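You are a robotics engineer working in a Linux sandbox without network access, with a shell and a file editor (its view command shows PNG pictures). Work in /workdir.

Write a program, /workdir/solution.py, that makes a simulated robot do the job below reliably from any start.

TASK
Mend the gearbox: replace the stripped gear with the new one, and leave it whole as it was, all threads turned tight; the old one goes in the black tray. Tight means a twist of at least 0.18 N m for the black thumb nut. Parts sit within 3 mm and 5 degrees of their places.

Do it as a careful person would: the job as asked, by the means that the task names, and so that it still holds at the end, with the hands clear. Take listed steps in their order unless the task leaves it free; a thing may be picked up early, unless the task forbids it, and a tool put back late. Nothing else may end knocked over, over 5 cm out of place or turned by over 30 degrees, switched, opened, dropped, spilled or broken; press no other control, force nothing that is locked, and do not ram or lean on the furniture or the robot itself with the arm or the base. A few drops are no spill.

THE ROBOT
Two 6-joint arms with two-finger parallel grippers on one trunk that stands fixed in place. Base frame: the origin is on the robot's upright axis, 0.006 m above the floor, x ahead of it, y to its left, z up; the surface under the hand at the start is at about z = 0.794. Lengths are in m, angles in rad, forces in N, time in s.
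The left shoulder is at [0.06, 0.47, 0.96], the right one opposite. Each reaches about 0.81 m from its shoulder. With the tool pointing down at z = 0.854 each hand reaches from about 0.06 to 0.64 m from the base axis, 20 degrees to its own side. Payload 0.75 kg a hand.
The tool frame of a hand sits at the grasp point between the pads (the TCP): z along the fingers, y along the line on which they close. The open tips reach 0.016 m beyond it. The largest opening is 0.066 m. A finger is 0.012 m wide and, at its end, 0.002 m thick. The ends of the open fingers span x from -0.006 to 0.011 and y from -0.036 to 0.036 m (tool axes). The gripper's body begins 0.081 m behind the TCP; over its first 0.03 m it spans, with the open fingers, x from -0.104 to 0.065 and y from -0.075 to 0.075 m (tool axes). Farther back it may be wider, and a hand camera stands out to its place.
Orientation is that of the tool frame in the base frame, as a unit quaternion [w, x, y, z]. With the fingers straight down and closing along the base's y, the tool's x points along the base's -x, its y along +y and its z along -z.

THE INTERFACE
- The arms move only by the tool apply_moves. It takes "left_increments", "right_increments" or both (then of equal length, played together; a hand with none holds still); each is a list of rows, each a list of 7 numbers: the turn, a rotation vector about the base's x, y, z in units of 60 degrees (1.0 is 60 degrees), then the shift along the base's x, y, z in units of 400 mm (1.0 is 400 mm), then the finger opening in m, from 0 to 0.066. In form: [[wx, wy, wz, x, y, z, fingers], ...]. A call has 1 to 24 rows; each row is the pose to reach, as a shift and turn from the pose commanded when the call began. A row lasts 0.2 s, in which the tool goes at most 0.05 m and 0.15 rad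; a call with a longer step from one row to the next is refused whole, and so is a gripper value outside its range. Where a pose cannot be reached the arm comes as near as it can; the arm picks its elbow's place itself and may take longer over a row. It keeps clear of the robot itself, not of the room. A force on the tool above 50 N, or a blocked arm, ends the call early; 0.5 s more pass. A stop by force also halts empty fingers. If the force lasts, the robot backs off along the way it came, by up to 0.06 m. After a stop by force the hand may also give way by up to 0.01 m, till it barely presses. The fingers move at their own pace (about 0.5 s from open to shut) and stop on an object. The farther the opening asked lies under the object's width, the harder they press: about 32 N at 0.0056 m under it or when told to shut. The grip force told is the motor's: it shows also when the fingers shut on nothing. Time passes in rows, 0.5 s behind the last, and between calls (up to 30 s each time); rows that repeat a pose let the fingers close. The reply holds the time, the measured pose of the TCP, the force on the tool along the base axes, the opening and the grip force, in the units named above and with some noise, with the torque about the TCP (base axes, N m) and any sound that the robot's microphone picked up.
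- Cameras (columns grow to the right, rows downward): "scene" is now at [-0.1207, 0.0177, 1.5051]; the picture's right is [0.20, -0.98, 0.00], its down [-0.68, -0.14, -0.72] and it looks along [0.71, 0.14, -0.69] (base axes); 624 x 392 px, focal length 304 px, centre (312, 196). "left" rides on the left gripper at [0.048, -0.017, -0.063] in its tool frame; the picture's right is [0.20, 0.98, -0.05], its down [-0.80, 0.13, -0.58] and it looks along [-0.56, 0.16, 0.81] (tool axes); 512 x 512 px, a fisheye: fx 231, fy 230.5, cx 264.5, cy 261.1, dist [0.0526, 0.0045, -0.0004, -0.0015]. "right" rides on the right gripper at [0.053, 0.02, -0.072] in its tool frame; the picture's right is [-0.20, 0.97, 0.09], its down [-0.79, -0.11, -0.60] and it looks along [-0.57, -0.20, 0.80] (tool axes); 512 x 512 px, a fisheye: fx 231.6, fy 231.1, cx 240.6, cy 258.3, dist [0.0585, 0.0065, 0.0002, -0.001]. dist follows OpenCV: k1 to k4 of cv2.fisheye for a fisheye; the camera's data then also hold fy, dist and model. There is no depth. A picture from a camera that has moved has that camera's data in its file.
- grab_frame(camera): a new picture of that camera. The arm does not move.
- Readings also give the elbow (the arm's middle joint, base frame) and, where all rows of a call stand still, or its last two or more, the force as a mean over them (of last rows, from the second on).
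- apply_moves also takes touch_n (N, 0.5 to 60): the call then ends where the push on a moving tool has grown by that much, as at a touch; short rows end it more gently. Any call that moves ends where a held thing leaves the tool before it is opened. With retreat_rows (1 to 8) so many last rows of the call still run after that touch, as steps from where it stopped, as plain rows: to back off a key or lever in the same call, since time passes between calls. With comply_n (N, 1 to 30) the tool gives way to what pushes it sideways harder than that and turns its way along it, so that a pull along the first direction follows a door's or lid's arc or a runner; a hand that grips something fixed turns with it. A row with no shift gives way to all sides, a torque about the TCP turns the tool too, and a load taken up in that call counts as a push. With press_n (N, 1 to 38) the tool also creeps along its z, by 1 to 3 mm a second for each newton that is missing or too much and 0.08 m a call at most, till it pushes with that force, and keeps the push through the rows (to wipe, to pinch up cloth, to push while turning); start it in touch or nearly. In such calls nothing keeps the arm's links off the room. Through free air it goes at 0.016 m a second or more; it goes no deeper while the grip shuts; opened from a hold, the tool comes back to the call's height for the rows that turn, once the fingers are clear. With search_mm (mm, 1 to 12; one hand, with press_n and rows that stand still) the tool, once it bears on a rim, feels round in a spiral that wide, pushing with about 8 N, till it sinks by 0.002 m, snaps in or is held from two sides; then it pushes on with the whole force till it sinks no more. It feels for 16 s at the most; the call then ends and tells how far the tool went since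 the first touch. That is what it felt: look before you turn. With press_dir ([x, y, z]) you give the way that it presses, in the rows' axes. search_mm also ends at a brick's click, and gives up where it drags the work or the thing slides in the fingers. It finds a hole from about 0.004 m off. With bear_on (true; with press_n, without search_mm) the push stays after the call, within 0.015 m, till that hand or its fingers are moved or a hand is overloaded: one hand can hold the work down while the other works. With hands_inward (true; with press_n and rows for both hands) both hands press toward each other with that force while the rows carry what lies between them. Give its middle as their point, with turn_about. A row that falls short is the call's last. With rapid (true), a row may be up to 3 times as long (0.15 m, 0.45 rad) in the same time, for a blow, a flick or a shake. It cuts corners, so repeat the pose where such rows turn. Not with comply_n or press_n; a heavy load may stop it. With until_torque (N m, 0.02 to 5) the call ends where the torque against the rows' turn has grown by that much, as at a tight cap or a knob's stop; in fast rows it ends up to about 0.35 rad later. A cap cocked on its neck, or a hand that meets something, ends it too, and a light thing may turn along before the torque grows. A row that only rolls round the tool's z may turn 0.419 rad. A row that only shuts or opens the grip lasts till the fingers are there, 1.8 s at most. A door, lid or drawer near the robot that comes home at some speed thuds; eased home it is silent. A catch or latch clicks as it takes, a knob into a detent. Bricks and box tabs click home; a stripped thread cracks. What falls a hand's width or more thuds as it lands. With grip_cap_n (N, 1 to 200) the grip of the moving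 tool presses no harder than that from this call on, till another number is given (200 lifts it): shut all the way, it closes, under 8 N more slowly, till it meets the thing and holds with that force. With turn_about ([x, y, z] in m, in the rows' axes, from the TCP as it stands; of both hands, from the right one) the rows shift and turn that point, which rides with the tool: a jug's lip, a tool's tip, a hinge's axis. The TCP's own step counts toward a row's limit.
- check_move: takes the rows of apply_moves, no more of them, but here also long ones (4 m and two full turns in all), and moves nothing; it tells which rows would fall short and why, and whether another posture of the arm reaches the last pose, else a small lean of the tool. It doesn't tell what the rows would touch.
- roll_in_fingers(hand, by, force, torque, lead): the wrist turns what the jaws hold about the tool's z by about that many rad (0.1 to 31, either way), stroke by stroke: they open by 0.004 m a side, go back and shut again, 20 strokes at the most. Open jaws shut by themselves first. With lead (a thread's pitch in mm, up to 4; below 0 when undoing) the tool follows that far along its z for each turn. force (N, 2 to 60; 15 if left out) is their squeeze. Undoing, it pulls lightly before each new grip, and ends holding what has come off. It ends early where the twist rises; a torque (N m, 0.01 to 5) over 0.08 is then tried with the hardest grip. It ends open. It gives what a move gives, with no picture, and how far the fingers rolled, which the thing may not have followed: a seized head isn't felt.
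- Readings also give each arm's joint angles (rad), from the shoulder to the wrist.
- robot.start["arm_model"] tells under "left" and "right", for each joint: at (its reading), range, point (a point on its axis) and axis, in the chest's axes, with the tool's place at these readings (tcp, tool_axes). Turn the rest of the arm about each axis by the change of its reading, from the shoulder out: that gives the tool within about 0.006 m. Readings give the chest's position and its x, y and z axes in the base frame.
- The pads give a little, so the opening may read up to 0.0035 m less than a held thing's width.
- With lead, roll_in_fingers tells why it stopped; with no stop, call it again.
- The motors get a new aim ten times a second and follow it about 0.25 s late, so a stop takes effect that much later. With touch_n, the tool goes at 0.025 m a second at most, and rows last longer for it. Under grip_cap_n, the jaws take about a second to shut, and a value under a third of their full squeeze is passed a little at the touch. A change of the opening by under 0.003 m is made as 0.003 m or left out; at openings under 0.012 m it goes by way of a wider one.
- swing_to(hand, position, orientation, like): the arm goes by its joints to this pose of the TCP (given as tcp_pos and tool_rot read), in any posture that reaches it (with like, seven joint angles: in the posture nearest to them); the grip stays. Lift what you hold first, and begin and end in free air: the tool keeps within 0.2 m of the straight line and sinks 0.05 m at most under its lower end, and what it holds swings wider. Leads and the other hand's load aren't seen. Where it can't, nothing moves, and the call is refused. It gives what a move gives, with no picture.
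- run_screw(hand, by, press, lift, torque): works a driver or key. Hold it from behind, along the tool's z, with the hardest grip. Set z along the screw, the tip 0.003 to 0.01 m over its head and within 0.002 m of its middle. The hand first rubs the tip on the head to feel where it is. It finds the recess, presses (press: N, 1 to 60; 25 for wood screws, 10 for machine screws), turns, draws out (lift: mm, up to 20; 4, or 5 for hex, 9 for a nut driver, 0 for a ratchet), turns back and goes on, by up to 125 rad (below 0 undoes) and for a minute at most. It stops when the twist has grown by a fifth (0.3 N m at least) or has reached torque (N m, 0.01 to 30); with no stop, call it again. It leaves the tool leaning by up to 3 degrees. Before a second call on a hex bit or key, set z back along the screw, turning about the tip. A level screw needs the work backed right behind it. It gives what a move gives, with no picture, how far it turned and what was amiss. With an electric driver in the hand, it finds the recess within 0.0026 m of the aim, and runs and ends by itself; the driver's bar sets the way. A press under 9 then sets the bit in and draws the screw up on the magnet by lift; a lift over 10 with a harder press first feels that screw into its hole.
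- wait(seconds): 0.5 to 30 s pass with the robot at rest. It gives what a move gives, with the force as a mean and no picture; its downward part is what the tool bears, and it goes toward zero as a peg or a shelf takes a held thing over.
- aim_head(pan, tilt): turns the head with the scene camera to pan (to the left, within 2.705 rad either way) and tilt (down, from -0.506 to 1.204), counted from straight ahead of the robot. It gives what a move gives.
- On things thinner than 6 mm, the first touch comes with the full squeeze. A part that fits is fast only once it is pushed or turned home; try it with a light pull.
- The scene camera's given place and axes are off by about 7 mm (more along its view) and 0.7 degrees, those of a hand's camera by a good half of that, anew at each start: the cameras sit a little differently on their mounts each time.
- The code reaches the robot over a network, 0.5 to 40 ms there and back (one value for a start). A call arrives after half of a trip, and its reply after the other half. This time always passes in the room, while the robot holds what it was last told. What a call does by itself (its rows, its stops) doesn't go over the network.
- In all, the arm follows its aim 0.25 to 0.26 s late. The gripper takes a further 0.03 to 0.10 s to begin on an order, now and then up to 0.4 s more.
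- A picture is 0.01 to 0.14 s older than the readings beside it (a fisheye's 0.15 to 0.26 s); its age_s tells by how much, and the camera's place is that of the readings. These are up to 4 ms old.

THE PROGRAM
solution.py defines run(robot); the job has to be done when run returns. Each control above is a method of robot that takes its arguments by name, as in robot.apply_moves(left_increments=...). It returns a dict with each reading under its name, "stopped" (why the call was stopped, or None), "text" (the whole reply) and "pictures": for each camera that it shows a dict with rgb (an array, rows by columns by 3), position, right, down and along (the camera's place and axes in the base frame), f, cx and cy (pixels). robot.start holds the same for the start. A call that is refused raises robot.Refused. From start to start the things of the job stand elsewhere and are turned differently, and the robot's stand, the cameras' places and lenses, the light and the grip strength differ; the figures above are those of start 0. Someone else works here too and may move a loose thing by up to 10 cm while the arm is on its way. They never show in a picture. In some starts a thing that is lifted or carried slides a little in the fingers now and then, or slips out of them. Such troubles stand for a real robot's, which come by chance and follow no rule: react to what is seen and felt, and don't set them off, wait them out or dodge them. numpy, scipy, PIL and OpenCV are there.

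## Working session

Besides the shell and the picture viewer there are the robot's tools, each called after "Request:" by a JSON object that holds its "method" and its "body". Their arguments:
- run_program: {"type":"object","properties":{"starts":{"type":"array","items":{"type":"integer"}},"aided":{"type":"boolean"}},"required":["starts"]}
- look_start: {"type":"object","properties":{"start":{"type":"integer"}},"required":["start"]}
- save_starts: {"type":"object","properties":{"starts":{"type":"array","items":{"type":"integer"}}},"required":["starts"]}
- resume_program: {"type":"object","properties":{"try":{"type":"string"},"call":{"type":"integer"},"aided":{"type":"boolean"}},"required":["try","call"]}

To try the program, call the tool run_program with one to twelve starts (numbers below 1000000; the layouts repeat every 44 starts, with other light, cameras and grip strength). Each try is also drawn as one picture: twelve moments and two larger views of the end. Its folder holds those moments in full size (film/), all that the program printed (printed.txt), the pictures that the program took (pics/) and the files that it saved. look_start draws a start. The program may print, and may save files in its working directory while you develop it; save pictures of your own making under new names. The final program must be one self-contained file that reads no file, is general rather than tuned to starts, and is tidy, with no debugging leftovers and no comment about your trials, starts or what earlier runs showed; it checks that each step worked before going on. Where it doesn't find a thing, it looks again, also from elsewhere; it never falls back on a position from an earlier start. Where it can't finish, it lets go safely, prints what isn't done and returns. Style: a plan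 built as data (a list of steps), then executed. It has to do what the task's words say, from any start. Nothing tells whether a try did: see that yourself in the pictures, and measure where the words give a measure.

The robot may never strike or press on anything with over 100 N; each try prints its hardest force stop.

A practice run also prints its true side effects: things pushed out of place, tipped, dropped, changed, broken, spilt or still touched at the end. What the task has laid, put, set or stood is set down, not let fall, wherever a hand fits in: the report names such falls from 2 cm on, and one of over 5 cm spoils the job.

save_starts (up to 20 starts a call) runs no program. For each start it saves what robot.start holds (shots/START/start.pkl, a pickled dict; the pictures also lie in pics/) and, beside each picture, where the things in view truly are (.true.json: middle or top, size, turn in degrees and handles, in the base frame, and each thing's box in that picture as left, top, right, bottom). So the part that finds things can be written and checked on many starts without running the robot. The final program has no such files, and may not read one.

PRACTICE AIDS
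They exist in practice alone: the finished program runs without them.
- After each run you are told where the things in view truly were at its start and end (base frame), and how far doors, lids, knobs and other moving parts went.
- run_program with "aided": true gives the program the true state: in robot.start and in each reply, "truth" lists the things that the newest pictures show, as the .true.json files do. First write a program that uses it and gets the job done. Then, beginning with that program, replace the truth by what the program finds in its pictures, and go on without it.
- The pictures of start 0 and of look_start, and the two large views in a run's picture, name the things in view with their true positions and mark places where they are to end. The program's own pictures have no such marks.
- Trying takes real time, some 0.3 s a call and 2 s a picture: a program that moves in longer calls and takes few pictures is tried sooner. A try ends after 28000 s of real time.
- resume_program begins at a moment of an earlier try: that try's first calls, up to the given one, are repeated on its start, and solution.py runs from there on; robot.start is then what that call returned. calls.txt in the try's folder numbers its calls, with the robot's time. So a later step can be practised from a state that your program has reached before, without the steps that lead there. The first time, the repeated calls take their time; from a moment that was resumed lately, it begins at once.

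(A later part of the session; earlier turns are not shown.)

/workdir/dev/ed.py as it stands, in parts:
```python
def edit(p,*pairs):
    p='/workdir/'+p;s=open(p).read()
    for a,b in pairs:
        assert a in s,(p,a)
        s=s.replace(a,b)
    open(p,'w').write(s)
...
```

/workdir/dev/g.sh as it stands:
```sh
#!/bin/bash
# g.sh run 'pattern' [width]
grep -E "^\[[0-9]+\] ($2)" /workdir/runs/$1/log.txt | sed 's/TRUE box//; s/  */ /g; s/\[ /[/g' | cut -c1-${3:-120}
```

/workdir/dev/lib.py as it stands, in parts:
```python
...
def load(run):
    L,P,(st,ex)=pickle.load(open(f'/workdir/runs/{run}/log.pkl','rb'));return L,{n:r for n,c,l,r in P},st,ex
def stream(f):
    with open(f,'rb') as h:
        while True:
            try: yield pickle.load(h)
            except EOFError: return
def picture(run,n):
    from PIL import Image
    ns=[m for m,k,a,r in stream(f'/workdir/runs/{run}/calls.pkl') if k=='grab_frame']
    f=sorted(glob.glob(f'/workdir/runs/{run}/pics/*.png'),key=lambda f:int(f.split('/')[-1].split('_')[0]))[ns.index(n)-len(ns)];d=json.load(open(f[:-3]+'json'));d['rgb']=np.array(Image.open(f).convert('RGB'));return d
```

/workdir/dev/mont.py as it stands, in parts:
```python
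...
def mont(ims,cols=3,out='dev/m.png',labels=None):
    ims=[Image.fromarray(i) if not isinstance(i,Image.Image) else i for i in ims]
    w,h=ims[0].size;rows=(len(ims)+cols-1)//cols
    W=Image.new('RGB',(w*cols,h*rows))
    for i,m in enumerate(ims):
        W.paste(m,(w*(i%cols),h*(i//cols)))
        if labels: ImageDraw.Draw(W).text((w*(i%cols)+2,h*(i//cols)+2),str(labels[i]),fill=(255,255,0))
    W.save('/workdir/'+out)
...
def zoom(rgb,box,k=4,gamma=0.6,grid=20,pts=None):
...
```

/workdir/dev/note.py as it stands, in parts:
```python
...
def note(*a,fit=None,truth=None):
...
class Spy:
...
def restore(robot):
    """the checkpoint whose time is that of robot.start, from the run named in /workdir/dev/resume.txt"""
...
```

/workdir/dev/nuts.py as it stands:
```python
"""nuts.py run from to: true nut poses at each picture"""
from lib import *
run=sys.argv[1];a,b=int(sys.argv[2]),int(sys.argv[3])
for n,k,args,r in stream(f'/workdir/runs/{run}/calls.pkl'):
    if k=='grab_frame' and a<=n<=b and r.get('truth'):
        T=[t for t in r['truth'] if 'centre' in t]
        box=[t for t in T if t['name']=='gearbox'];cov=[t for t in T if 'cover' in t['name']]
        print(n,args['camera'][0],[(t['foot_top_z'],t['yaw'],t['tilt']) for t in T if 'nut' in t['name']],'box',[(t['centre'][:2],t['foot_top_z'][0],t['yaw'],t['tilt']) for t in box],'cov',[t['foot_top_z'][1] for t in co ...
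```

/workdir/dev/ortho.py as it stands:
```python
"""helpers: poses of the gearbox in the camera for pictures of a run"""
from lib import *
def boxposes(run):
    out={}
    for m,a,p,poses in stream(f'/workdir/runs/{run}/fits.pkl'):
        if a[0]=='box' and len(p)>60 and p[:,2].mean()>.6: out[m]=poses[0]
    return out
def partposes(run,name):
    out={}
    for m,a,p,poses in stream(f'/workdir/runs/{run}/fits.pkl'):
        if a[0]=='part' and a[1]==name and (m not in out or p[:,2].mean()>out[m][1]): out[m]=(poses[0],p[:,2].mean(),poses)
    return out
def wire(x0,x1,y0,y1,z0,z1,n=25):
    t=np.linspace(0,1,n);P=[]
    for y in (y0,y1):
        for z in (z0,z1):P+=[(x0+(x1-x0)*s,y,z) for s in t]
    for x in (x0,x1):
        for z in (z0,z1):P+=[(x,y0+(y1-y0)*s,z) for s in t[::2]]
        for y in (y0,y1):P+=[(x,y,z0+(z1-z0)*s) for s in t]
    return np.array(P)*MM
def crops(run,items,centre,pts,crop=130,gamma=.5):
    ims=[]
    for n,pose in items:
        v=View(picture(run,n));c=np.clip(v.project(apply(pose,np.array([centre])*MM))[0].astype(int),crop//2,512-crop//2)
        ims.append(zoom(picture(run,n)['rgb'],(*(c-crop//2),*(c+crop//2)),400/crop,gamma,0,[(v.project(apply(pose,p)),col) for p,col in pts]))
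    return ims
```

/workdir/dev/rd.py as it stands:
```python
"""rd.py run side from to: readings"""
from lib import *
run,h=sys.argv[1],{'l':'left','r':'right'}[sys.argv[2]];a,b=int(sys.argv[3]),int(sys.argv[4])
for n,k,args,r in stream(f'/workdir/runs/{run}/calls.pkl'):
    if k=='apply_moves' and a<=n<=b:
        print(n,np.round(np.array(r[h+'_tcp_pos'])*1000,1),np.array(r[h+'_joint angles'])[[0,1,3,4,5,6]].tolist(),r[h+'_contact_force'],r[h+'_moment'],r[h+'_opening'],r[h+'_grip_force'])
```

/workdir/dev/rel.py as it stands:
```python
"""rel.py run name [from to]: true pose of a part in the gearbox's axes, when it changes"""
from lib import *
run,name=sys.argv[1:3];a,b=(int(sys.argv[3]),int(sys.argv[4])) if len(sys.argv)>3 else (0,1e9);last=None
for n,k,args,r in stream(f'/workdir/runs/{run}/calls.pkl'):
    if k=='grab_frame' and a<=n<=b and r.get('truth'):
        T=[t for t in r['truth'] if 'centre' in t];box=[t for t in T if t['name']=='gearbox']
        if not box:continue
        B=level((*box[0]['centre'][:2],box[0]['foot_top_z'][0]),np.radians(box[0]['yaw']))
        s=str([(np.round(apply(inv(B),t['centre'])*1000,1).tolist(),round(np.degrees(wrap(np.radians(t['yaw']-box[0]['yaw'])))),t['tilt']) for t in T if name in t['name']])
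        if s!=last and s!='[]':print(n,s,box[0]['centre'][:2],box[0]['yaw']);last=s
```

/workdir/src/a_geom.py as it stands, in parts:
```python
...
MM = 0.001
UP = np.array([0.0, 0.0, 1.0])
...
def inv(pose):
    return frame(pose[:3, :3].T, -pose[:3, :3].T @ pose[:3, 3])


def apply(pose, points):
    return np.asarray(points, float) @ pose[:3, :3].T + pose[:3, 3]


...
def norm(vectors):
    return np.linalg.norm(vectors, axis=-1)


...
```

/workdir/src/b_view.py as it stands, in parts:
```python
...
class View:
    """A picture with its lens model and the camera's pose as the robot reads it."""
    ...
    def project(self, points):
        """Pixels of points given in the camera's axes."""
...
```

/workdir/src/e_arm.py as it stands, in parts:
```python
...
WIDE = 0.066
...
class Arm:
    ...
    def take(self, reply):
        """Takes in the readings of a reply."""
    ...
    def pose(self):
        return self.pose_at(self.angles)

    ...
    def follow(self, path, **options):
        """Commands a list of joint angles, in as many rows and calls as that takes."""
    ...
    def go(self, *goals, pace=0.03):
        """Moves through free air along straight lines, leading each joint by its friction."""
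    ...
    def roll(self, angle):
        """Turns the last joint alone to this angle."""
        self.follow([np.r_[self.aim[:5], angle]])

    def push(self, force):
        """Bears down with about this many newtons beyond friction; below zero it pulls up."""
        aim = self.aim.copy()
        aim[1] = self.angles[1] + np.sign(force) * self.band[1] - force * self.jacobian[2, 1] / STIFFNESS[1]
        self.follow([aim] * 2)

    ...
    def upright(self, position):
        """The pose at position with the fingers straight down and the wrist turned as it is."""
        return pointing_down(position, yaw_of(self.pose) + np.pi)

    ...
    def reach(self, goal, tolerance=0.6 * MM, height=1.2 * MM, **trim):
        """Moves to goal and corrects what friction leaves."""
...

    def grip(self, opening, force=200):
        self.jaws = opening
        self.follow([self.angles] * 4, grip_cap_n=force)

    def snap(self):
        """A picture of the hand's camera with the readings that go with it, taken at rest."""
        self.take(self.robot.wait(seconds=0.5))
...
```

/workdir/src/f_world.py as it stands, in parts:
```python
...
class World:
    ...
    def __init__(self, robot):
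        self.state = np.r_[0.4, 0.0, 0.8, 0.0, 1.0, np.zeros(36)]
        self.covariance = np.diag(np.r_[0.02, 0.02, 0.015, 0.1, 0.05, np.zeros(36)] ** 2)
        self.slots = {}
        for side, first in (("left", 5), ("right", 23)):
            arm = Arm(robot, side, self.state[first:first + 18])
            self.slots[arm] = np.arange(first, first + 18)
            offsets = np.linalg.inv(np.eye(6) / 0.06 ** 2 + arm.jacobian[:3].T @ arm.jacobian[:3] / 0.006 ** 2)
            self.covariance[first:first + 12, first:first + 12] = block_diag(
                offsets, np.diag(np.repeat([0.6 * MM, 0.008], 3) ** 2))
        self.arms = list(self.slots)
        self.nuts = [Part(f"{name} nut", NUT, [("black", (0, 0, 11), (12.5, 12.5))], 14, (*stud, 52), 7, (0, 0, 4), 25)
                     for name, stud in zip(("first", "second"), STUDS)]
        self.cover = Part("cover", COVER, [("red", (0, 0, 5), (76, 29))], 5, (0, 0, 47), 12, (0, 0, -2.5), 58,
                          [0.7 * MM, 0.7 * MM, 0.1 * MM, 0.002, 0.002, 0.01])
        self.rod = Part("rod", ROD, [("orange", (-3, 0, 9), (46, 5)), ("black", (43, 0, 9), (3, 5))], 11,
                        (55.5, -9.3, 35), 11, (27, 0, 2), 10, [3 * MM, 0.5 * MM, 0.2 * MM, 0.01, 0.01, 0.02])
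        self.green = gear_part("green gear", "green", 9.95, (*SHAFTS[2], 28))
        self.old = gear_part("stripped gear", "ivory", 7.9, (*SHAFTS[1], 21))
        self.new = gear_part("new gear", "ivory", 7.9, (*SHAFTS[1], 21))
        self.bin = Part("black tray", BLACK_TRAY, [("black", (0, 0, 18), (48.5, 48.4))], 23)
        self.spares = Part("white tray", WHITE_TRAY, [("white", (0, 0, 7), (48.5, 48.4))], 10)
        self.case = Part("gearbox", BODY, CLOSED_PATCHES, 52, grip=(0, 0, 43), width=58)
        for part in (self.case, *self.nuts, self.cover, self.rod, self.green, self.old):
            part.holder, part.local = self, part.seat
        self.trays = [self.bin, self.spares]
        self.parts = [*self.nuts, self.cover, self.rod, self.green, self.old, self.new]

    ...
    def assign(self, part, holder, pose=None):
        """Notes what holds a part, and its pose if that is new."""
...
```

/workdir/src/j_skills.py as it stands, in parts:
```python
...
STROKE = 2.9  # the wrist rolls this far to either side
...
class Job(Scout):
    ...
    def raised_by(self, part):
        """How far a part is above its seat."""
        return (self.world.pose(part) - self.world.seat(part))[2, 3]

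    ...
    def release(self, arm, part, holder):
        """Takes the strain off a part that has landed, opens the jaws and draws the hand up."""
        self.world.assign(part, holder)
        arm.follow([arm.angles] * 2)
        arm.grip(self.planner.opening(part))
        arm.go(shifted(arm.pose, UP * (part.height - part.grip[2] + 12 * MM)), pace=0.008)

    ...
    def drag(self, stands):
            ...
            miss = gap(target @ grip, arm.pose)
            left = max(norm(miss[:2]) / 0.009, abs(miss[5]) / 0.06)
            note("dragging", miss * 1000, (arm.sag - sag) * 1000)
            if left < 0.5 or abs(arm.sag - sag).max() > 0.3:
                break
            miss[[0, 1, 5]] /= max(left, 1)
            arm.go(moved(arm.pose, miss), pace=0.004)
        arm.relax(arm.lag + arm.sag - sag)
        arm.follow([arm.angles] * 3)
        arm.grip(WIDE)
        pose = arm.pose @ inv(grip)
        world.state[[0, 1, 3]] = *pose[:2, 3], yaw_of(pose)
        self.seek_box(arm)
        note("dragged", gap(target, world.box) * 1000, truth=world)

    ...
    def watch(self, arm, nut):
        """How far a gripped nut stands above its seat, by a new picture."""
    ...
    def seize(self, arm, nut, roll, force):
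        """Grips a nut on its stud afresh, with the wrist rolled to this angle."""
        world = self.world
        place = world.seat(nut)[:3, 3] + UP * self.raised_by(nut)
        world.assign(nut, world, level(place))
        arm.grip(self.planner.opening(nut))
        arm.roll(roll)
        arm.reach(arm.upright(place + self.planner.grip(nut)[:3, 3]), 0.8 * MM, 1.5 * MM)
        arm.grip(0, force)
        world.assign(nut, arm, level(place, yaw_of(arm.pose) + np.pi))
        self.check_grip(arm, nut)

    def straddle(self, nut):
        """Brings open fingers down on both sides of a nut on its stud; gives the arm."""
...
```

View /workdir/dev/m.png

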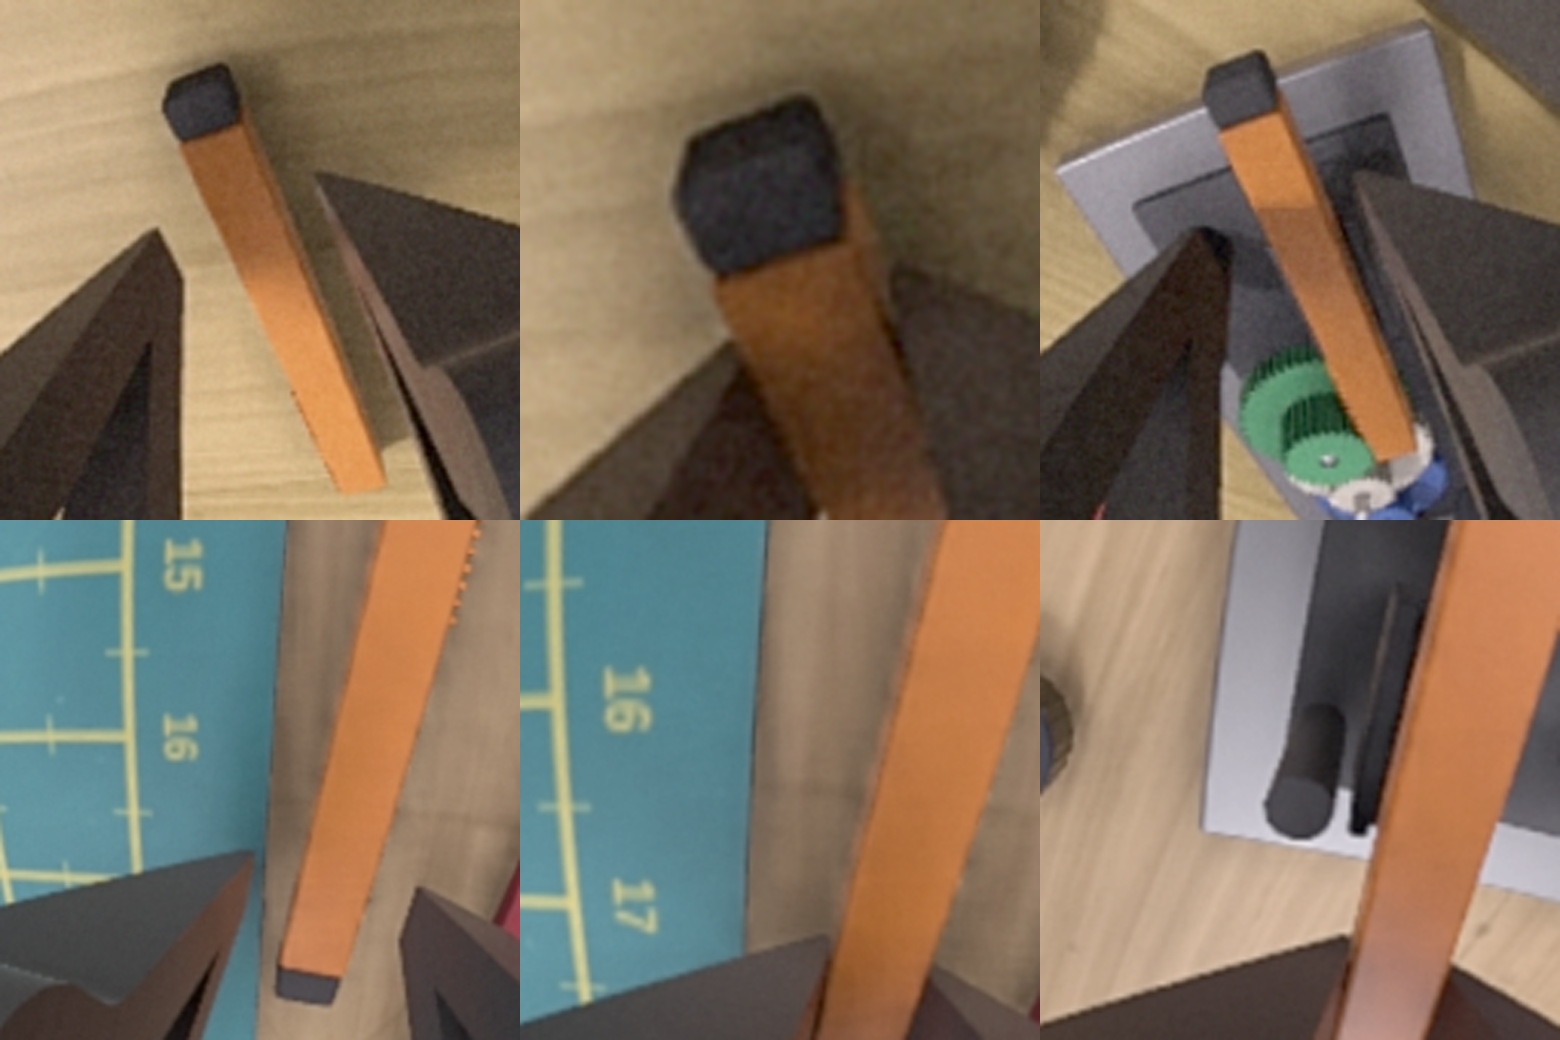

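```bash
cd /workdir/dev; cat > rodfit.py <<'EOF'
from lib import *
run=sys.argv[1];a0=int(sys.argv[2])
o=[]
for m,a,p,ps in stream(f'/workdir/runs/{run}/fits.pkl'):
    if a[0]=='box' and m>=a0 and len(p)>100 and p[:,2].mean()>.75 and len(ps)>=7:
        o.append(f"{m}:{(np.linalg.inv(ps[0])@ps[2])[0,3]*1000:.1f}")
print(*o)
EOF
python3 rodfit.py 020_start12 627; python3 rodfit.py 020_start35 795;  python3 rodfit.py 020_start35 0 | cut -c1-300; ./g.sh 020_start12 'dragging' 110; python3 rd.py 020_start12 l 1168 1183 | cut -c1-130
```

```text
632:55.4 636:55.3 647:55.5 650:55.5 656:55.0 661:55.4 677:55.6 680:55.9 691:56.2 701:56.0 710:55.9 755:55.9 776:54.9 780:55.5 812:55.5 838:55.7 843:55.6 849:55.0 853:54.9 859:54.4 862:54.9 868:55.3 871:55.4 884:55.6 887:55.5 907:55.5 911:55.1 957:55.3 997:54.9 1042:54.9 1081:54.9 1120:54.8 1139:54.7 1150:54.3 1155:54.6 1162:54.4 1167:54.6 1185:51.8 1185:51.8
802:54.8 822:56.4 826:56.6 832:56.5 835:56.3 844:56.3 852:56.3 861:56.4 884:56.0 925:56.4 945:55.7 950:55.8 978:56.0 986:56.0 992:56.1 995:56.0 1004:55.8 1019:55.6 1032:55.4 1052:56.2 1069:56.0 1074:56.1 1080:55.8 1080:55.8 1080:48.0 1084:55.8 1121:55.7 1149:55.7 1154:55.6 1160:55.5 1160:55.5 1160:47.3 1164:55.7 1185:54.8 1203:55.9 1208:55.8
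11:55.3 11:55.3 11:55.5 15:55.6 19:55.2 22:55.6 25:55.7 30:55.0 30:47.1 33:55.4 37:55.3 40:55.3 43:55.4 56:55.5 69:55.7 80:55.9 87:55.9 94:55.9 101:55.7 108:55.9 111:55.8 120:55.7 123:55.7 131:55.9 134:55.9 138:55.8 160:55.3 171:55.4 182:55.6 193:55.7 200:55.6 208:55.7 218:55.6 227:55.6 230:55.5 240
[66] dragging [-42. 51.2 -0.3 0. 0. -300.5] [0. 0. 0. 0. 0. 0.]
[67] dragging [-36.7 47. -0.9 10.2 -0.6 -271.6] [-1.2 -2. 6.1 0. 0. -11.4]
[68] dragging [-31. 40.5 -1.1 -0.4 2.7 -233.9] [-2.9 -2. 8.6 0. -2.5 -17.1]
[69] dragging [-24.2 34.7 -0.9 3.9 -4.3 -190. ] [-4.1 -2. 8.6 0. -4. -17.1]
[70] dragging [-18.1 27.8 -1. 4.8 3.7 -143.6] [-5.8 -2. 8.6 -1.2 -4. -17.1]
[71] dragging [-12.9 21.6 -1.2 6.3 -3.4 -104.7] [-5.8 -2. 11.4 -1.2 -5.4 -17.1]
[72] dragging [-7.4 14.1 -1.2 1.9 0.1 -62.3] [-6.6 -2. 11.4 -3.1 -5.8 -17.1]
[73] dragging [-1.5 6.1 -1.2 3.1 -2.2 -23.3] [-7.2 -2. 11.4 -3.1 -5.8 -17.1]
[74] dragging [1.1 1.4 -1.2 3. -0.3 3.1] [-9.8 -2. 11.5 -5. -6.4 -17.1]
[1170] dragging [52.3 -58.4 -2.1 -0. -0. -138.8] [0. 0. 0. 0. 0. 0.]
[1171] dragging [47.8 -54.3 -1.9 -5.2 -6.6 -131.8] [1.9 7. -4.6 0. -2.8 -6.8]
[1172] dragging [42. -48.5 -2.1 -2.8 -3.6 -118.1] [3.2 9.7 -4.6 0. -5.3 -8.2]
[1173] dragging [35.5 -42.2 -1.9 0.1 -1.2 -105.2] [4.9 11.7 -4.6 0. -5.3 -10. ]
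[1174] dragging [29.6 -35.7 -1.8 0.5 -3.8 -90.7] [6.7 13.3 -4.6 0. -5.3 -10. ]
[1175] dragging [23.6 -28.8 -2. 0.7 0.4 -67.3] [7.3 16.1 -4.6 0. -5.3 -10. ]
[1176] dragging [17.9 -22.3 -1.8 -3.6 -2. -46.9] [7.7 16.8 -4.6 0. -7.4 -10. ]
[1177] dragging [11.3 -15.4 -1.6 -1. 2.3 -30.2] [8.3 17.2 -4.6 2.4 -7.4 -10. ]
[1178] dragging [5.3 -7.7 -1.7 0.1 2. -16.8] [8.3 17.3 -4.6 3.9 -7.4 -11.5]
[1179] dragging [-1.1 -0.1 -1.8 0.3 -1.5 -0.9] [10.1 17.3 -4.6 3.9 -9.2 -11.5]
1168 [420.  135.1 851.7] [0.792, 0.525, 1.532, -0.133, 0.965, 0.066] [0.9, -0.7, 2.6] [0.16, 0.1, 0.0] 0.0659 0.1
1169 [421.  133.1 851.1] [0.794, 0.527, 1.534, -0.129, 0.951, 0.065] [2.1, -2.5, -1.5] [-0.13, -0.11, 0.0] 0.0659 0.1
1170 [420.9 133.1 851.1] [0.794, 0.527, 1.536, -0.129, 0.951, 0.065] [-0.7, 1.0, 0.6] [-0.06, -0.12, 0.03] 0.0609 31.9
1171 [425.4 129.1 850.8] [0.792, 0.55, 1.494, -0.127, 0.976, 0.056] [-10.8, 11.5, 5.8] [-0.37, -0.15, -0.04] 0.0609 31.7
1172 [431.1 123.2 850.9] [0.792, 0.572, 1.454, -0.126, 0.991, 0.042] [-11.6, 10.8, 9.3] [-0.33, -0.12, 0.03] 0.0609 32.4
1173 [437.4 116.8 850.7] [0.792, 0.599, 1.408, -0.124, 1.007, 0.028] [-12.4, 12.1, 11.3] [-0.13, -0.01, 0.05] 0.0609 32.2
1174 [443.2 110.3 850.5] [0.792, 0.628, 1.354, -0.12, 1.031, 0.012] [-11.5, 13.5, 12.3] [0.06, -0.39, 0.16] 0.0609 31.8
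1175 [449.  103.3 850.7] [0.796, 0.656, 1.304, -0.12, 1.052, -0.009] [-12.1, 14.3, 13.0] [-0.54, 0.22, -0.06] 0.0609 32.1
1176 [454.7  96.8 850.4] [0.796, 0.689, 1.243, -0.12, 1.084, -0.028] [-12.6, 15.2, 13.6] [-0.25, -0.19, 0.13] 0.0609 31.8
1177 [461.1  89.8 850.2] [0.798, 0.721, 1.187, -0.119, 1.105, -0.044] [-14.0, 15.5, 14.5] [0.03, -0.37, 0.15] 0.0609 31.8
1178 [467.   82.1 850.3] [0.799, 0.757, 1.119, -0.117, 1.136, -0.056] [-12.5, 15.3, 12.7] [-0.26, -0.22, 0.06] 0.0609 31.9
1179 [473.2  74.5 850.2] [0.799, 0.799, 1.04, -0.113, 1.175, -0.072] [-12.2, 14.5, 12.8] [-0.03, -0.42, 0.22] 0.0609 31.8
1180 [473.   74.7 850.3] [0.799, 0.798, 1.04, -0.113, 1.178, -0.072] [-3.9, 1.5, 4.1] [0.04, -0.27, 0.0] 0.0609 32.0
1181 [473.   75.  851.1] [0.799, 0.799, 1.038, -0.113, 1.182, -0.072] [-4.7, 4.8, -0.4] [-0.08, -0.04, 0.0] 0.0659 0.0
1182 [475.7  74.9 899.5] [0.798, 0.773, 0.92, -0.112, 1.332, -0.072] [0.3, -1.1, -2.9] [-0.08, -0.09, -0.05] 0.0659 0.3
1183 [445.7  84.6 969.9] [0.833, 0.518, 1.148, -0.136, 1.244, 0.063] [6.7, -7.1, 0.8] [0.09, 0.12, 0.06] 0.0659 0.1
```

```bash
cd /workdir; cat dev/ed.py
cat > dev/e1.py <<'EOF'
from ed import *
edit('e_arm.py','''    def grip(self, opening, force=200):
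        self.jaws = opening
''','''    def grip(self, opening, force=200):
        """Works the jaws with the arm unstrained, so that the hand stays where it is."""
        if opening and not self.jaws:
            self.follow([self.angles] * 2)
        self.jaws = opening
''')
edit('j_skills.py','''        """Takes the strain off a part that has landed, opens the jaws and draws the hand up."""
        self.world.assign(part, holder)
        arm.follow([arm.angles] * 2)
''','''        """Lets go of a part that has landed and draws the hand up."""
        self.world.assign(part, holder)
''')
edit('j_skills.py','''        arm.follow([arm.angles] * 3)
        arm.grip(WIDE)
''','''        arm.grip(WIDE)
''')
edit('j_skills.py','''        arm.roll(roll)
        arm.reach(arm.upright(place + self.planner.grip(nut)[:3, 3]), 0.8 * MM, 1.5 * MM)
''','''        tcp = place + self.planner.grip(nut)[:3, 3]
        if arm.pose[2, 3] < tcp[2] - self.raised_by(nut) - 1.5 * MM:
            arm.go(arm.upright(tcp + 2 * MM * UP), pace=0.004)  # the fingertips would sweep the cover
        arm.roll(roll)
        arm.reach(arm.upright(tcp), 0.8 * MM, 1.5 * MM)
''')
edit('f_world.py','7, (0, 0, 4), 25)','7, (0, 0, 5.5), 25)')
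EOF
cd dev && python3 e1.py; cat > exp8.py <<'EOF'


def run(robot):
    robot=Spy(robot)
    job,i=restore(robot);w=job.world
    for nut in w.nuts:
        arm=job.straddle(nut)
        for weight in (1,1,1,-1,1,-1,3):
            job.seize(arm,nut,STROKE*arm.undoing*np.sign(weight),200)
            z=arm.pose[2,3];y0=w.state[3];tw=[]
            arm.push(abs(weight));z1=arm.pose[2,3]
            if weight<0:
                for _ in range(12): arm.roll(arm.aim[5]+.08*arm.undoing);tw.append(arm.twist)
            else:
                fine=0
                while arm.aim[5]*arm.undoing>.2-STROKE and fine<20 and min(tw[-2:]+[9] if tw else [0])<.42:
                    step=.04 if max(tw[-2:]+[0])>.14 else .2;fine+=step<.1
                    arm.roll(arm.aim[5]-step*arm.undoing);tw.append(arm.twist)
                m=[]
                for _ in range(4): arm.take(robot.wait(seconds=1.0));m.append(arm.twist)
                note('waits',*m)
            note('twist',weight,len(tw),*tw[-22:],'dz',(z1-z)*1000,(arm.pose[2,3]-z)*1000)
            arm.roll(arm.angles[5])
            job.watch(arm,nut);note('turned',np.degrees(w.state[3]-y0))
        job.release(arm,nut,w)
EOF
cd ..; ./dbg.sh dev/exp8.py; echo "020_start35 13" > dev/resume.txt
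```

```text
def edit(p,*pairs):
    p='/workdir/'+p;s=open(p).read()
    for a,b in pairs:
        assert a in s,(p,a)
        s=s.replace(a,b)
    open(p,'w').write(s)
def between(p,a,b,new):
    p='/workdir/'+p;s=open(p).read();i=s.index(a);j=s.index(b,i+1) if b else len(s)
    open(p,'w').write(s[:i]+new+s[j:])Traceback (most recent call last):
  File "/workdir/dev/e1.py", line 2, in <module>
    edit('e_arm.py','''    def grip(self, opening, force=200):
    ~~~~^^^^^^^^^^^^^^^^^^^^^^^^^^^^^^^^^^^^^^^^^^^^^^^^^^^^^^
            self.jaws = opening
            ^^^^^^^^^^^^^^^^^^^
    ...<4 lines>...
            self.jaws = opening
            ^^^^^^^^^^^^^^^^^^^
    ''')
    ^^^^
  File "/workdir/dev/ed.py", line 2, in edit
    p='/workdir/'+p;s=open(p).read()
                      ~~~~^^^
FileNotFoundError: [Errno 2] No such file or directory: '/workdir/e_arm.py'
```

Request:
{"method": "resume_program", "body": {"try": "020_start35", "call": 1209, "aided": true}}

```text
start 35: the program crashed; ended at 1601 s after 209 calls; force stops 0; side effects: none; picture: runs/021_start35/film.png
truly, at the start (base frame, m): gearbox middle [0.343, 0.007, 0.824], turned -117.0 degrees; blue gear middle [0.366, 0.04, 0.817], turned -117.0 degrees; new gear middle [0.341, 0.168, 0.806], turned -140.0 degrees; green gear middle [0.34, -0.012, 0.832], turned -117.0 degrees; orange pusher rod middle [0.308, -0.04, 0.835], turned -117.0 degrees; red gearbox cover middle [0.343, 0.007, 0.845], turned -117.0 degrees; black thumb nut middle [0.355, 0.076, 0.855], turned 117.0 degrees; black thumb nut middle [0.332, -0.058, 0.855], turned -117.0 degrees; stripped gear middle [0.353, 0.014, 0.824], turned -117.0 degrees; black tray top [0.34, -0.169, 0.797], turned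 -87.0 degrees; black tray middle [0.34, -0.169, 0.804], turned -87.0 degrees; white spares tray middle [0.343, 0.19, 0.797], turned -98.0 degrees; gearbox leaflet middle [0.354, 0.508, 0.925], turned -84.0 degrees; dart magazine middle [0.659, -0.131, 0.807], turned -92.0 degrees
truly, at the end (base frame, m): gearbox middle [0.309, -0.044, 0.824], turned -122.0 degrees; blue gear middle [0.336, -0.013, 0.817], turned -121.0 degrees; new gear middle [0.32, -0.038, 0.824], turned 159.0 degrees; green gear middle [0.305, -0.063, 0.832], turned -109.0 degrees; orange pusher rod middle [0.271, -0.087, 0.835], turned -123.0 degrees; red gearbox cover middle [0.31, -0.044, 0.845], turned -122.0 degrees; black thumb nut middle [0.327, 0.024, 0.855], turned 91.0 degrees; black thumb nut middle [0.293, -0.108, 0.857], turned -41.0 degrees; stripped gear middle [0.331, -0.19, 0.806], turned -121.0 degrees; black tray top [0.34, -0.186, 0.797], turned -76.0 degrees; white spares tray middle [0.343, 0.19, 0.797], turned -98.0 degrees; black tray middle [0.34, -0.186, 0.804], turned -76.0 degrees; tiny screw middle [0.655, 0.007, 0.798], turned 38.0 degrees; balance charger middle [0.688, 0.168, 0.81], turned -90.0 degrees; black banana plug middle [0.703, 0.129, 0.809], turned 0.0 degrees; dart magazine middle [0.659, -0.131, 0.807], turned -92.0 degrees
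truly, parts that move: charge current dial turns from 0 (shut) to 250 (open) degrees: 203.1 at the start, 203.1 to 203.1 on the way, 203.1 at the end; left flywheel turns from 0 (shut) to 360 (open) degrees: 0 at the start, 0 to 0 on the way, 0 at the end; rev button slides from 0 (shut) to 2 (open) mm: -0 at the start, -0 to -0 on the way, -0 at the end; upper feed lip turns from 0 (shut) to 10 (open) degrees: -0 at the start, -0 to -0 on the way, -0 at the end; right flywheel turns from 0 (shut) to 360 (open) degrees: 0 at the start, 0 to 0 on the way, 0 at the end
Traceback (most recent call last):
  File "solution.py", line 1822, in run
    job.seize(arm,nut,STROKE*arm.undoing*np.sign(weight),200)
    ~~~~~~~~~^^^^^^^^^^^^^^^^^^^^^^^^^^^^^^^^^^^^^^^^^^^^^^^^
  File "solution.py", line 1570, in seize
    self.check_grip(arm, nut)
    ~~~~~~~~~~~~~~~^^^^^^^^^^
  File "solution.py", line 1320, in check_grip
    raise Mishap(f"the fingers do not hold the {part.name}")
<run_path>.Mishap: the fingers do not hold the first nut
```

```bash
cd /workdir; dev/g.sh 021_start35 'twist|waits|turned|hold|nut' 190 | sed 's/True.*//' ; cd dev; python3 rel.py 021_start35 nut; python3 rd.py 021_start35 l 1402 1420 | cut -c1-130
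cat > ed.py <<'EOF'
import os
def _p(p): return '/workdir/'+p if os.path.exists('/workdir/'+p) else '/workdir/src/'+p
def edit(p,*pairs):
    if isinstance(pairs[0],str): pairs=list(zip(pairs[::2],pairs[1::2]))
    p=_p(p);s=open(p).read()
    for a,b in pairs:
        assert a in s,(p,a)
        s=s.replace(a,b)
    open(p,'w').write(s)
def between(p,a,b,new):
    p=_p(p);s=open(p).read();i=s.index(a);j=s.index(b,i+1) if b else len(s)
    open(p,'w').write(s[:i]+new+s[j:])
EOF
python3 e1.py
```

```text
[1255] waits 0.04 0.07 0.06 0.05
[1255] twist 1 28 0.05 0.01 0.02 0.02 0.02 0.01 0.01 0.0 0.01 -0.01 -0.04 0.0 -0.01 0.05 0.04 0.04 0.05 0.06 0.01 0.03 0.03 0.06 dz 0.1 -1.35
[1258] hold 0.0247 [0.8 0. 19.1] [-1.1 39.7 0. ] 
[1258] nut 0.78 0.0247
[1258] turned -0.0302
[1295] waits 0.07 0.05 0.04 0.07
[1295] twist 1 28 0.03 0.06 0.05 0.05 -0.02 -0.05 -0.04 0.07 -0.02 0.03 0.03 0.02 -0.01 0.01 0.02 0.08 0.08 0.03 0.01 -0.01 0.04 0.05 dz 0.1 -1.21
[1298] hold 0.0245 [1.2 0.1 20. ] [-3.6 37.4 0. ] 
[1298] nut 0.16 0.0245
[1298] turned 0.058
[1334] waits 0.32 0.29 0.28 0.25
[1334] twist 1 27 0.05 0.03 0.02 0.09 0.26 0.28 0.29 0.36 0.33 0.37 0.33 0.31 0.31 0.24 0.2 0.26 0.26 0.33 0.36 0.38 0.48 0.49 dz -0.0084 -1.66
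[1337] hold 0.0247 [0.2 0.1 19.1] [-0.6 50.1 -0. ] 
[1337] nut -1.13 0.0247
[1337] turned -0.22
[1360] twist -1 12 -0.33 -0.27 -0.31 -0.23 -0.22 -0.35 -0.31 -0.28 -0.22 -0.14 -0.12 -0.06 dz 0.19 -0.98
[1363] hold 0.0247 [-0.4 0. 21.7] [-0.8 22.9 -0. ] 
[1363] nut -0.22 0.0247
[1363] turned -0.24
[1394] waits 0.03 0.07 0.07 0.05
[1394] twist 1 21 0.17 0.11 0.15 0.15 0.23 0.22 0.26 0.29 0.28 0.32 0.36 0.4 0.38 0.3 0.2 0.21 0.22 0.27 0.32 0.13 0.06 dz 0.19 -1.07
[1397] hold 0.0236 [-5.5 -0.1 19. ] [1. 51.5 0. ] 
[1397] nut 0.52 0.0236
[1397] turned 0.0086
1217 [([-66.4, -20.2, 64.0], -104, 0), ([62.8, 20.3, 64.0], 81, 0)] [0.332, 0.002] -122.0
1258 [([-66.4, -20.2, 63.0], -64, 0), ([62.8, 20.3, 64.0], 81, 0)] [0.332, 0.002] -122.0
1298 [([-66.4, -20.2, 62.0], -26, 0), ([62.8, 20.3, 64.0], 81, 0)] [0.332, 0.002] -122.0
1337 [([-66.9, -19.4, 62.0], -153, 0), ([62.8, 20.3, 64.0], 81, 0)] [0.332, 0.002] -122.0
1363 [([-67.7, -19.9, 62.0], -124, 0), ([62.8, 20.3, 64.0], 81, 0)] [0.332, 0.001] -122.0
1397 [([-67.7, -19.9, 62.0], -148, 0), ([61.9, 19.8, 64.0], 81, 0)] [0.332, 0.001] -122.0
1402 [361.2  75.  869.1] [0.935, 0.625, 1.286, -0.04, 1.281, -2.868] [11.6, 1.9, 12.6] [-0.09, 0.08, 0.06] 0.0389 0.1
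1403 [361.1  75.5 869. ] [0.934, 0.618, 1.299, -0.04, 1.265, -2.862] [12.9, 1.1, 11.1] [-0.12, 0.03, 0.16] 0.0389 0.0
1404 [358.9  74.5 869. ] [0.939, 0.618, 1.297, -0.04, 1.271, -2.866] [8.8, 11.8, 11.3] [-0.47, -0.1, 0.2] 0.0385 0.0
1405 [358.8  74.4 869. ] [0.939, 0.618, 1.299, -0.04, 1.271, -2.868] [11.3, 11.4, 10.5] [-0.01, 0.09, 0.24] 0.0383 0.0
1406 [344.3  64.6 868.9] [0.965, 0.618, 1.297, -0.017, 1.274, -2.89] [4.3, 11.5, 7.3] [-0.28, -0.17, -0.04] 0.0387 0.0
1407 [345.   65.  869.4] [0.972, 0.618, 1.297, -0.038, 1.274, -2.89] [1.7, 11.3, 4.0] [-0.18, -0.17, 0.0] 0.0392 0.1
1408 [345.5  65.  869.7] [0.981, 0.618, 1.297, -0.061, 1.274, -2.892] [2.4, 4.6, 1.3] [0.03, -0.12, -0.05] 0.0396 0.0
1409 [347.4  63.9 870.1] [0.986, 0.618, 1.297, -0.082, 1.265, -2.889] [1.2, 3.2, 6.0] [-0.32, -0.11, 0.01] 0.04 0.1
1410 [347.   64.8 870. ] [0.991, 0.62, 1.295, -0.098, 1.272, -2.892] [0.2, 1.4, 1.9] [-0.19, -0.1, 0.01] 0.0403 0.0
1411 [349.8  67.7 870.4] [0.991, 0.62, 1.295, -0.119, 1.278, -2.892] [-0.7, 1.3, 0.1] [-0.11, -0.11, -0.02] 0.0405 0.1
1412 [352.4  69.2 870.8] [0.991, 0.62, 1.295, -0.134, 1.278, -2.896] [-0.7, 2.2, 0.0] [-0.14, -0.12, -0.05] 0.0405 0.1
1413 [354.4  69.7 871.2] [0.991, 0.62, 1.295, -0.145, 1.276, -2.896] [-2.2, 3.3, 0.8] [-0.16, -0.13, -0.02] 0.0405 0.1
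1414 [356.4  71.  871.3] [0.991, 0.62, 1.295, -0.157, 1.276, -2.896] [0.3, -0.7, 1.0] [-0.16, -0.09, -0.07] 0.0405 0.1
1415 [355.3  72.3 871.4] [0.991, 0.62, 1.295, -0.155, 1.283, -2.896] [-1.2, 2.6, -0.2] [-0.14, -0.11, -0.08] 0.0405 0.1
1416 [357.   71.5 871.4] [0.991, 0.62, 1.295, -0.161, 1.276, -2.894] [-0.2, -0.2, -0.5] [-0.13, -0.13, -0.04] 0.0405 0.1
1417 [355.8  72.3 871.3] [0.991, 0.62, 1.295, -0.157, 1.283, -2.894] [-0.7, 2.1, 0.9] [-0.15, -0.09, -0.02] 0.0405 0.0
1418 [354.7  73.4 871.7] [0.991, 0.62, 1.295, -0.155, 1.29, -2.909] [-2.5, 4.4, 0.7] [-0.15, -0.04, -0.02] 0.0 22.3
```

```bash
cd /workdir; dev/g.sh 021_start35 'go|reach' 130 | tail -14; grep -c "fingertips would sweep" src/j_skills.py; cd dev; cat > lags.py <<'EOF'
from lib import *
import re
band=np.array([2.5,22,9,4,4,4])
for run in sys.argv[1:]:
    L=[(int(m[1]),np.array(m[2].split(),float)) for m in re.finditer(r'\[(\d+)\] go \[([^\]]*)\]',open(f'/workdir/runs/{run}/log.txt').read())]
    E=np.array([l-np.clip(l,-band,band) for n,l in L]);print(run,len(E),'p90',np.percentile(abs(E),90,0),'p99',np.percentile(abs(E),99,0),'max',abs(E).max(0))
    for f in sorted(glob.glob(f'/workdir/runs/{run}/ck*.pkl'),key=lambda f:int(f.split('ck')[-1][:-4]))[::3]:
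        print('  ',*[np.round(a['sag']*1000) for a in pickle.load(open(f,'rb'))['arms']])
EOF
python3 lags.py 020_start35 020_start12
```

```text
[1367] go [-2.5 -18.3 4.6 -1.5 3.6 0.1] 2.88
[1367] reach [-0.1 0.6 -0.6 6.4 2.9 3.6] [-2.5 -18.3 4.6 -1.5 3.6 0.1]
[1400] go [10.9 31.9 -17.1 16.5 18.3 -0.9] -2.87
[1400] reach [-6.1 -2.8 -2.7 6.2 18.9 -1.2] [2.5 22. -9. 4. 4. -0.9]
[1401] go [11.8 21.7 1.5 11.8 -5.1 3.1] -2.87
[1401] reach [-5.8 -2.6 -2.8 -3.3 6.5 -7.7] [2.5 21.7 1.5 4. -4. 3.1]
[1402] go [12.8 16.8 20.3 8.2 -14.1 -2.9] -2.87
[1402] reach [-5.6 -2.5 -2.7 -1.9 3.2 -12.8] [2.5 16.8 9. 4. -4. -2.9]
[1403] go [13.3 11.9 6.5 8. 0.9 -13.9] -2.86
[1403] reach [-5.5 -3. -2.7 5.4 8.3 -19.4] [2.5 11.9 6.5 4. 0.9 -4. ]
[1404] go [8.5 27.5 -6.7 8.1 3.6 -9.9] -2.87
[1404] reach [-3.3 -2. -2.7 1.7 5.8 -10.6] [2.5 22. -6.7 4. 3.6 -4. ]
[1405] go [8.3 27.9 -9.6 8. 3. -7.9] -2.87
[1405] reach [-3.2 -1.9 -2.7 2.2 6.1 -8.4] [2.5 22. -9. 4. 3. -4. ]
1
020_start35 304 p90 [ 3.77  7.98  9.17  3.07 10.02  5.1 ] p99 [ 8.77 18.18 25.18 17.54 22.73 15.1 ] max [12.3 42.1 29.4 23.  33.1 20. ]
   [ -1.  -9.   2.  -9. -14.   7.] [  4. -12.  21.  -9. -17.  10.]
   [  7. -13.  25.  -8. -19.  12.] [  4. -14.  -5.  -8. -13.   7.]
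   [  7. -13.  25.  -8. -19.  12.] [  3.  -2.  -4.  -8. -11.   8.]
   [ 13. -26.  16.  -7. -16.  15.] [  6.  -4. -12. -12.  -8.  10.]
   [ 21. -17.  16. -10. -13.  18.] [ -4. -21.   2.  13. -28. -12.]
020_start12 299 p90 [ 3.3  10.42 11.38  4.6  10.8   4.82] p99 [11.01 28.9  29.14 13.82 26.   12.32] max [13.7 54.4 47.2 19.3 36.4 21.3]
   [ -6.  -8.   2.  -7. -11.   3.] [ 11. -16.  28. -13. -21.  13.]
   [  3. -14.   4.  -9. -24.   9.] [ 11. -16.  28. -13. -21.  13.]
   [  1.  -5.  11. -11. -32.  13.] [ 11. -16.  28. -13. -21.  13.]
   [  3. -23.   3.  -8. -16.   9.] [  2. -15.  31.  -9. -27.   9.]
   [ -2. -38.  23.   5. -34.  -2.] [  2. -15.  31.  -9. -27.   9.]
```

```bash
cd /workdir/dev; cat > reach.py <<'EOF'
from lib import *
import re
S=[];T=[]
for run in sys.argv[1:]:
    cur=[];t=[]
    for l in open(f'/workdir/runs/{run}/log.txt'):
        m=re.match(r'\[(\d+)\] (\w+) \[([^\]]*)\]',l);k=m[2] if m else None
        if k=='go':continue
        if k=='reach':v=np.array(m[3].split(),float);cur.append((round(float(np.hypot(*v[:2])),1),float(v[2])));n=m[1]
        elif cur:S.append((run,n,cur));cur=[]
        if k=='trim':t.append(round(float(norm(np.array(m[3].split(),float))),1));n=m[1]
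        elif t:T.append((run,n,t));t=[]
print('reach',np.bincount([len(s[2]) for s in S]),'trim',np.bincount([len(s[2]) for s in T]))
for s in S:
    if len(s[2])>3:print(*s)
for s in T:
    if len(s[2])>9:print(*s)
EOF
python3 reach.py 020_start35 020_start12
```

```text
reach [ 0 50 37 23 10  2  3] trim [ 0 66 20 18  6 11  9  4  5  0  0  1  1]
020_start35 342 [(5.0, 1.8), (2.2, 3.0), (0.4, 1.9), (0.3, 0.8)]
020_start35 375 [(0.6, 3.6), (2.5, -1.9), (0.9, 1.9), (0.8, -0.5)]
020_start35 427 [(0.8, 6.0), (1.0, 4.3), (1.0, 4.3), (0.1, 1.4)]
020_start35 675 [(0.9, -7.0), (1.0, -7.3), (2.9, -7.0), (2.8, -6.9), (2.8, -6.8), (2.8, -6.7)]
020_start35 1171 [(3.4, 3.3), (2.8, -0.8), (2.6, -1.3), (0.7, -0.5)]
020_start12 65 [(2.8, 0.1), (0.6, 2.3), (0.6, 2.1), (0.6, 0.9)]
020_start12 156 [(3.6, 4.0), (0.9, 2.3), (1.4, 4.2), (0.4, 0.8)]
020_start12 282 [(1.4, 2.7), (0.8, 5.0), (0.4, 3.7), (1.0, 0.7)]
020_start12 426 [(4.2, 10.7), (2.8, 8.4), (2.5, 1.5), (0.9, 0.6)]
020_start12 470 [(1.7, 4.5), (3.4, -6.8), (0.6, 3.4), (0.8, 2.8)]
020_start12 477 [(1.7, 1.3), (1.0, 1.5), (0.4, 1.4), (1.0, 1.6), (2.1, 1.0)]
020_start12 536 [(2.6, -6.6), (2.7, -6.3), (2.6, -6.3), (2.5, -6.3), (2.5, -6.3), (2.8, -6.1)]
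020_start12 642 [(1.3, 2.7), (0.9, 2.6), (1.6, -2.1), (1.0, 2.1), (2.7, -5.2), (1.8, -2.3)]
020_start12 894 [(3.8, 3.6), (1.6, 3.3), (2.7, 1.8), (2.7, 0.7), (1.6, -0.4)]
020_start12 918 [(0.8, -4.3), (1.4, 3.3), (0.1, 1.6), (0.9, 0.9)]
020_start12 193 [1.4, 1.6, 1.8, 1.0, 1.1, 1.2, 1.3, 0.8, 1.0, 0.9, 0.4]
020_start12 547 [2.8, 2.3, 2.3, 2.4, 2.3, 2.3, 2.0, 2.2, 2.1, 2.2, 2.1, 2.3]
```

```bash
cd /workdir/dev; ./g.sh 020_start12 'hold|part rod|landed' 80 | awk -F'[][]' '$2>=268 && $2<=306'; cat > zz.py <<'EOF'
from ortho import *
run='020_start12';P=partposes(run,'rod');ims=[]
for n in (305,526,530):
    v=View(picture(run,n));pose=P[n][0];c=np.clip(v.project(apply(pose,np.array([[-8,0,5]])*MM))[0].astype(int),125,512-125)
    ims.append(zoom(picture(run,n)['rgb'],(*(c-125),*(c+125)),2.1,.7,0,[(v.project(apply(pose,wire(-46.3,46.3,-5,5,0,10.7,9))),(0,255,255))]))
    print(n,pose[:3,3]*1000)
mont(ims,3)
EOF
python3 zz.py
```

```text
[273] part rod 118 0.98 [-1.1 -0.4 -0. -0.4 0.1 -12.5]
[278] part rod 149 0.93 [-0. -0.1 0. 0.1 1.8 2.6]
[288] part rod 114 0.89 [0.7 0. -0. 0.2 11.3 1.8]
[288] hold 0.0097 [31. 0. 15.5] [0.3 113.7 1.8] True [0.427, 0.134, 0.822] -66.0
[291] part rod 126 0.9 [0.5 -0. 0.2 3.7 23.7 4.8]
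[291] hold 0.0097 [30.5 -0. 15.3] [3.9 137.3 4.6] True [0.427, 0.134, 0.822] -66
[300] landed [1.9 -1.8 -0.4 6.3 0.9 -9.6]
[305] part rod 169 0.93 [-1.5 0.2 0.8 11.2 -0.8 -6.5]
305 [  9.22 -41.38  87.09]
526 [ 11.02 -53.23  94.49]
530 [ 13.53 -37.63  89.74]
```

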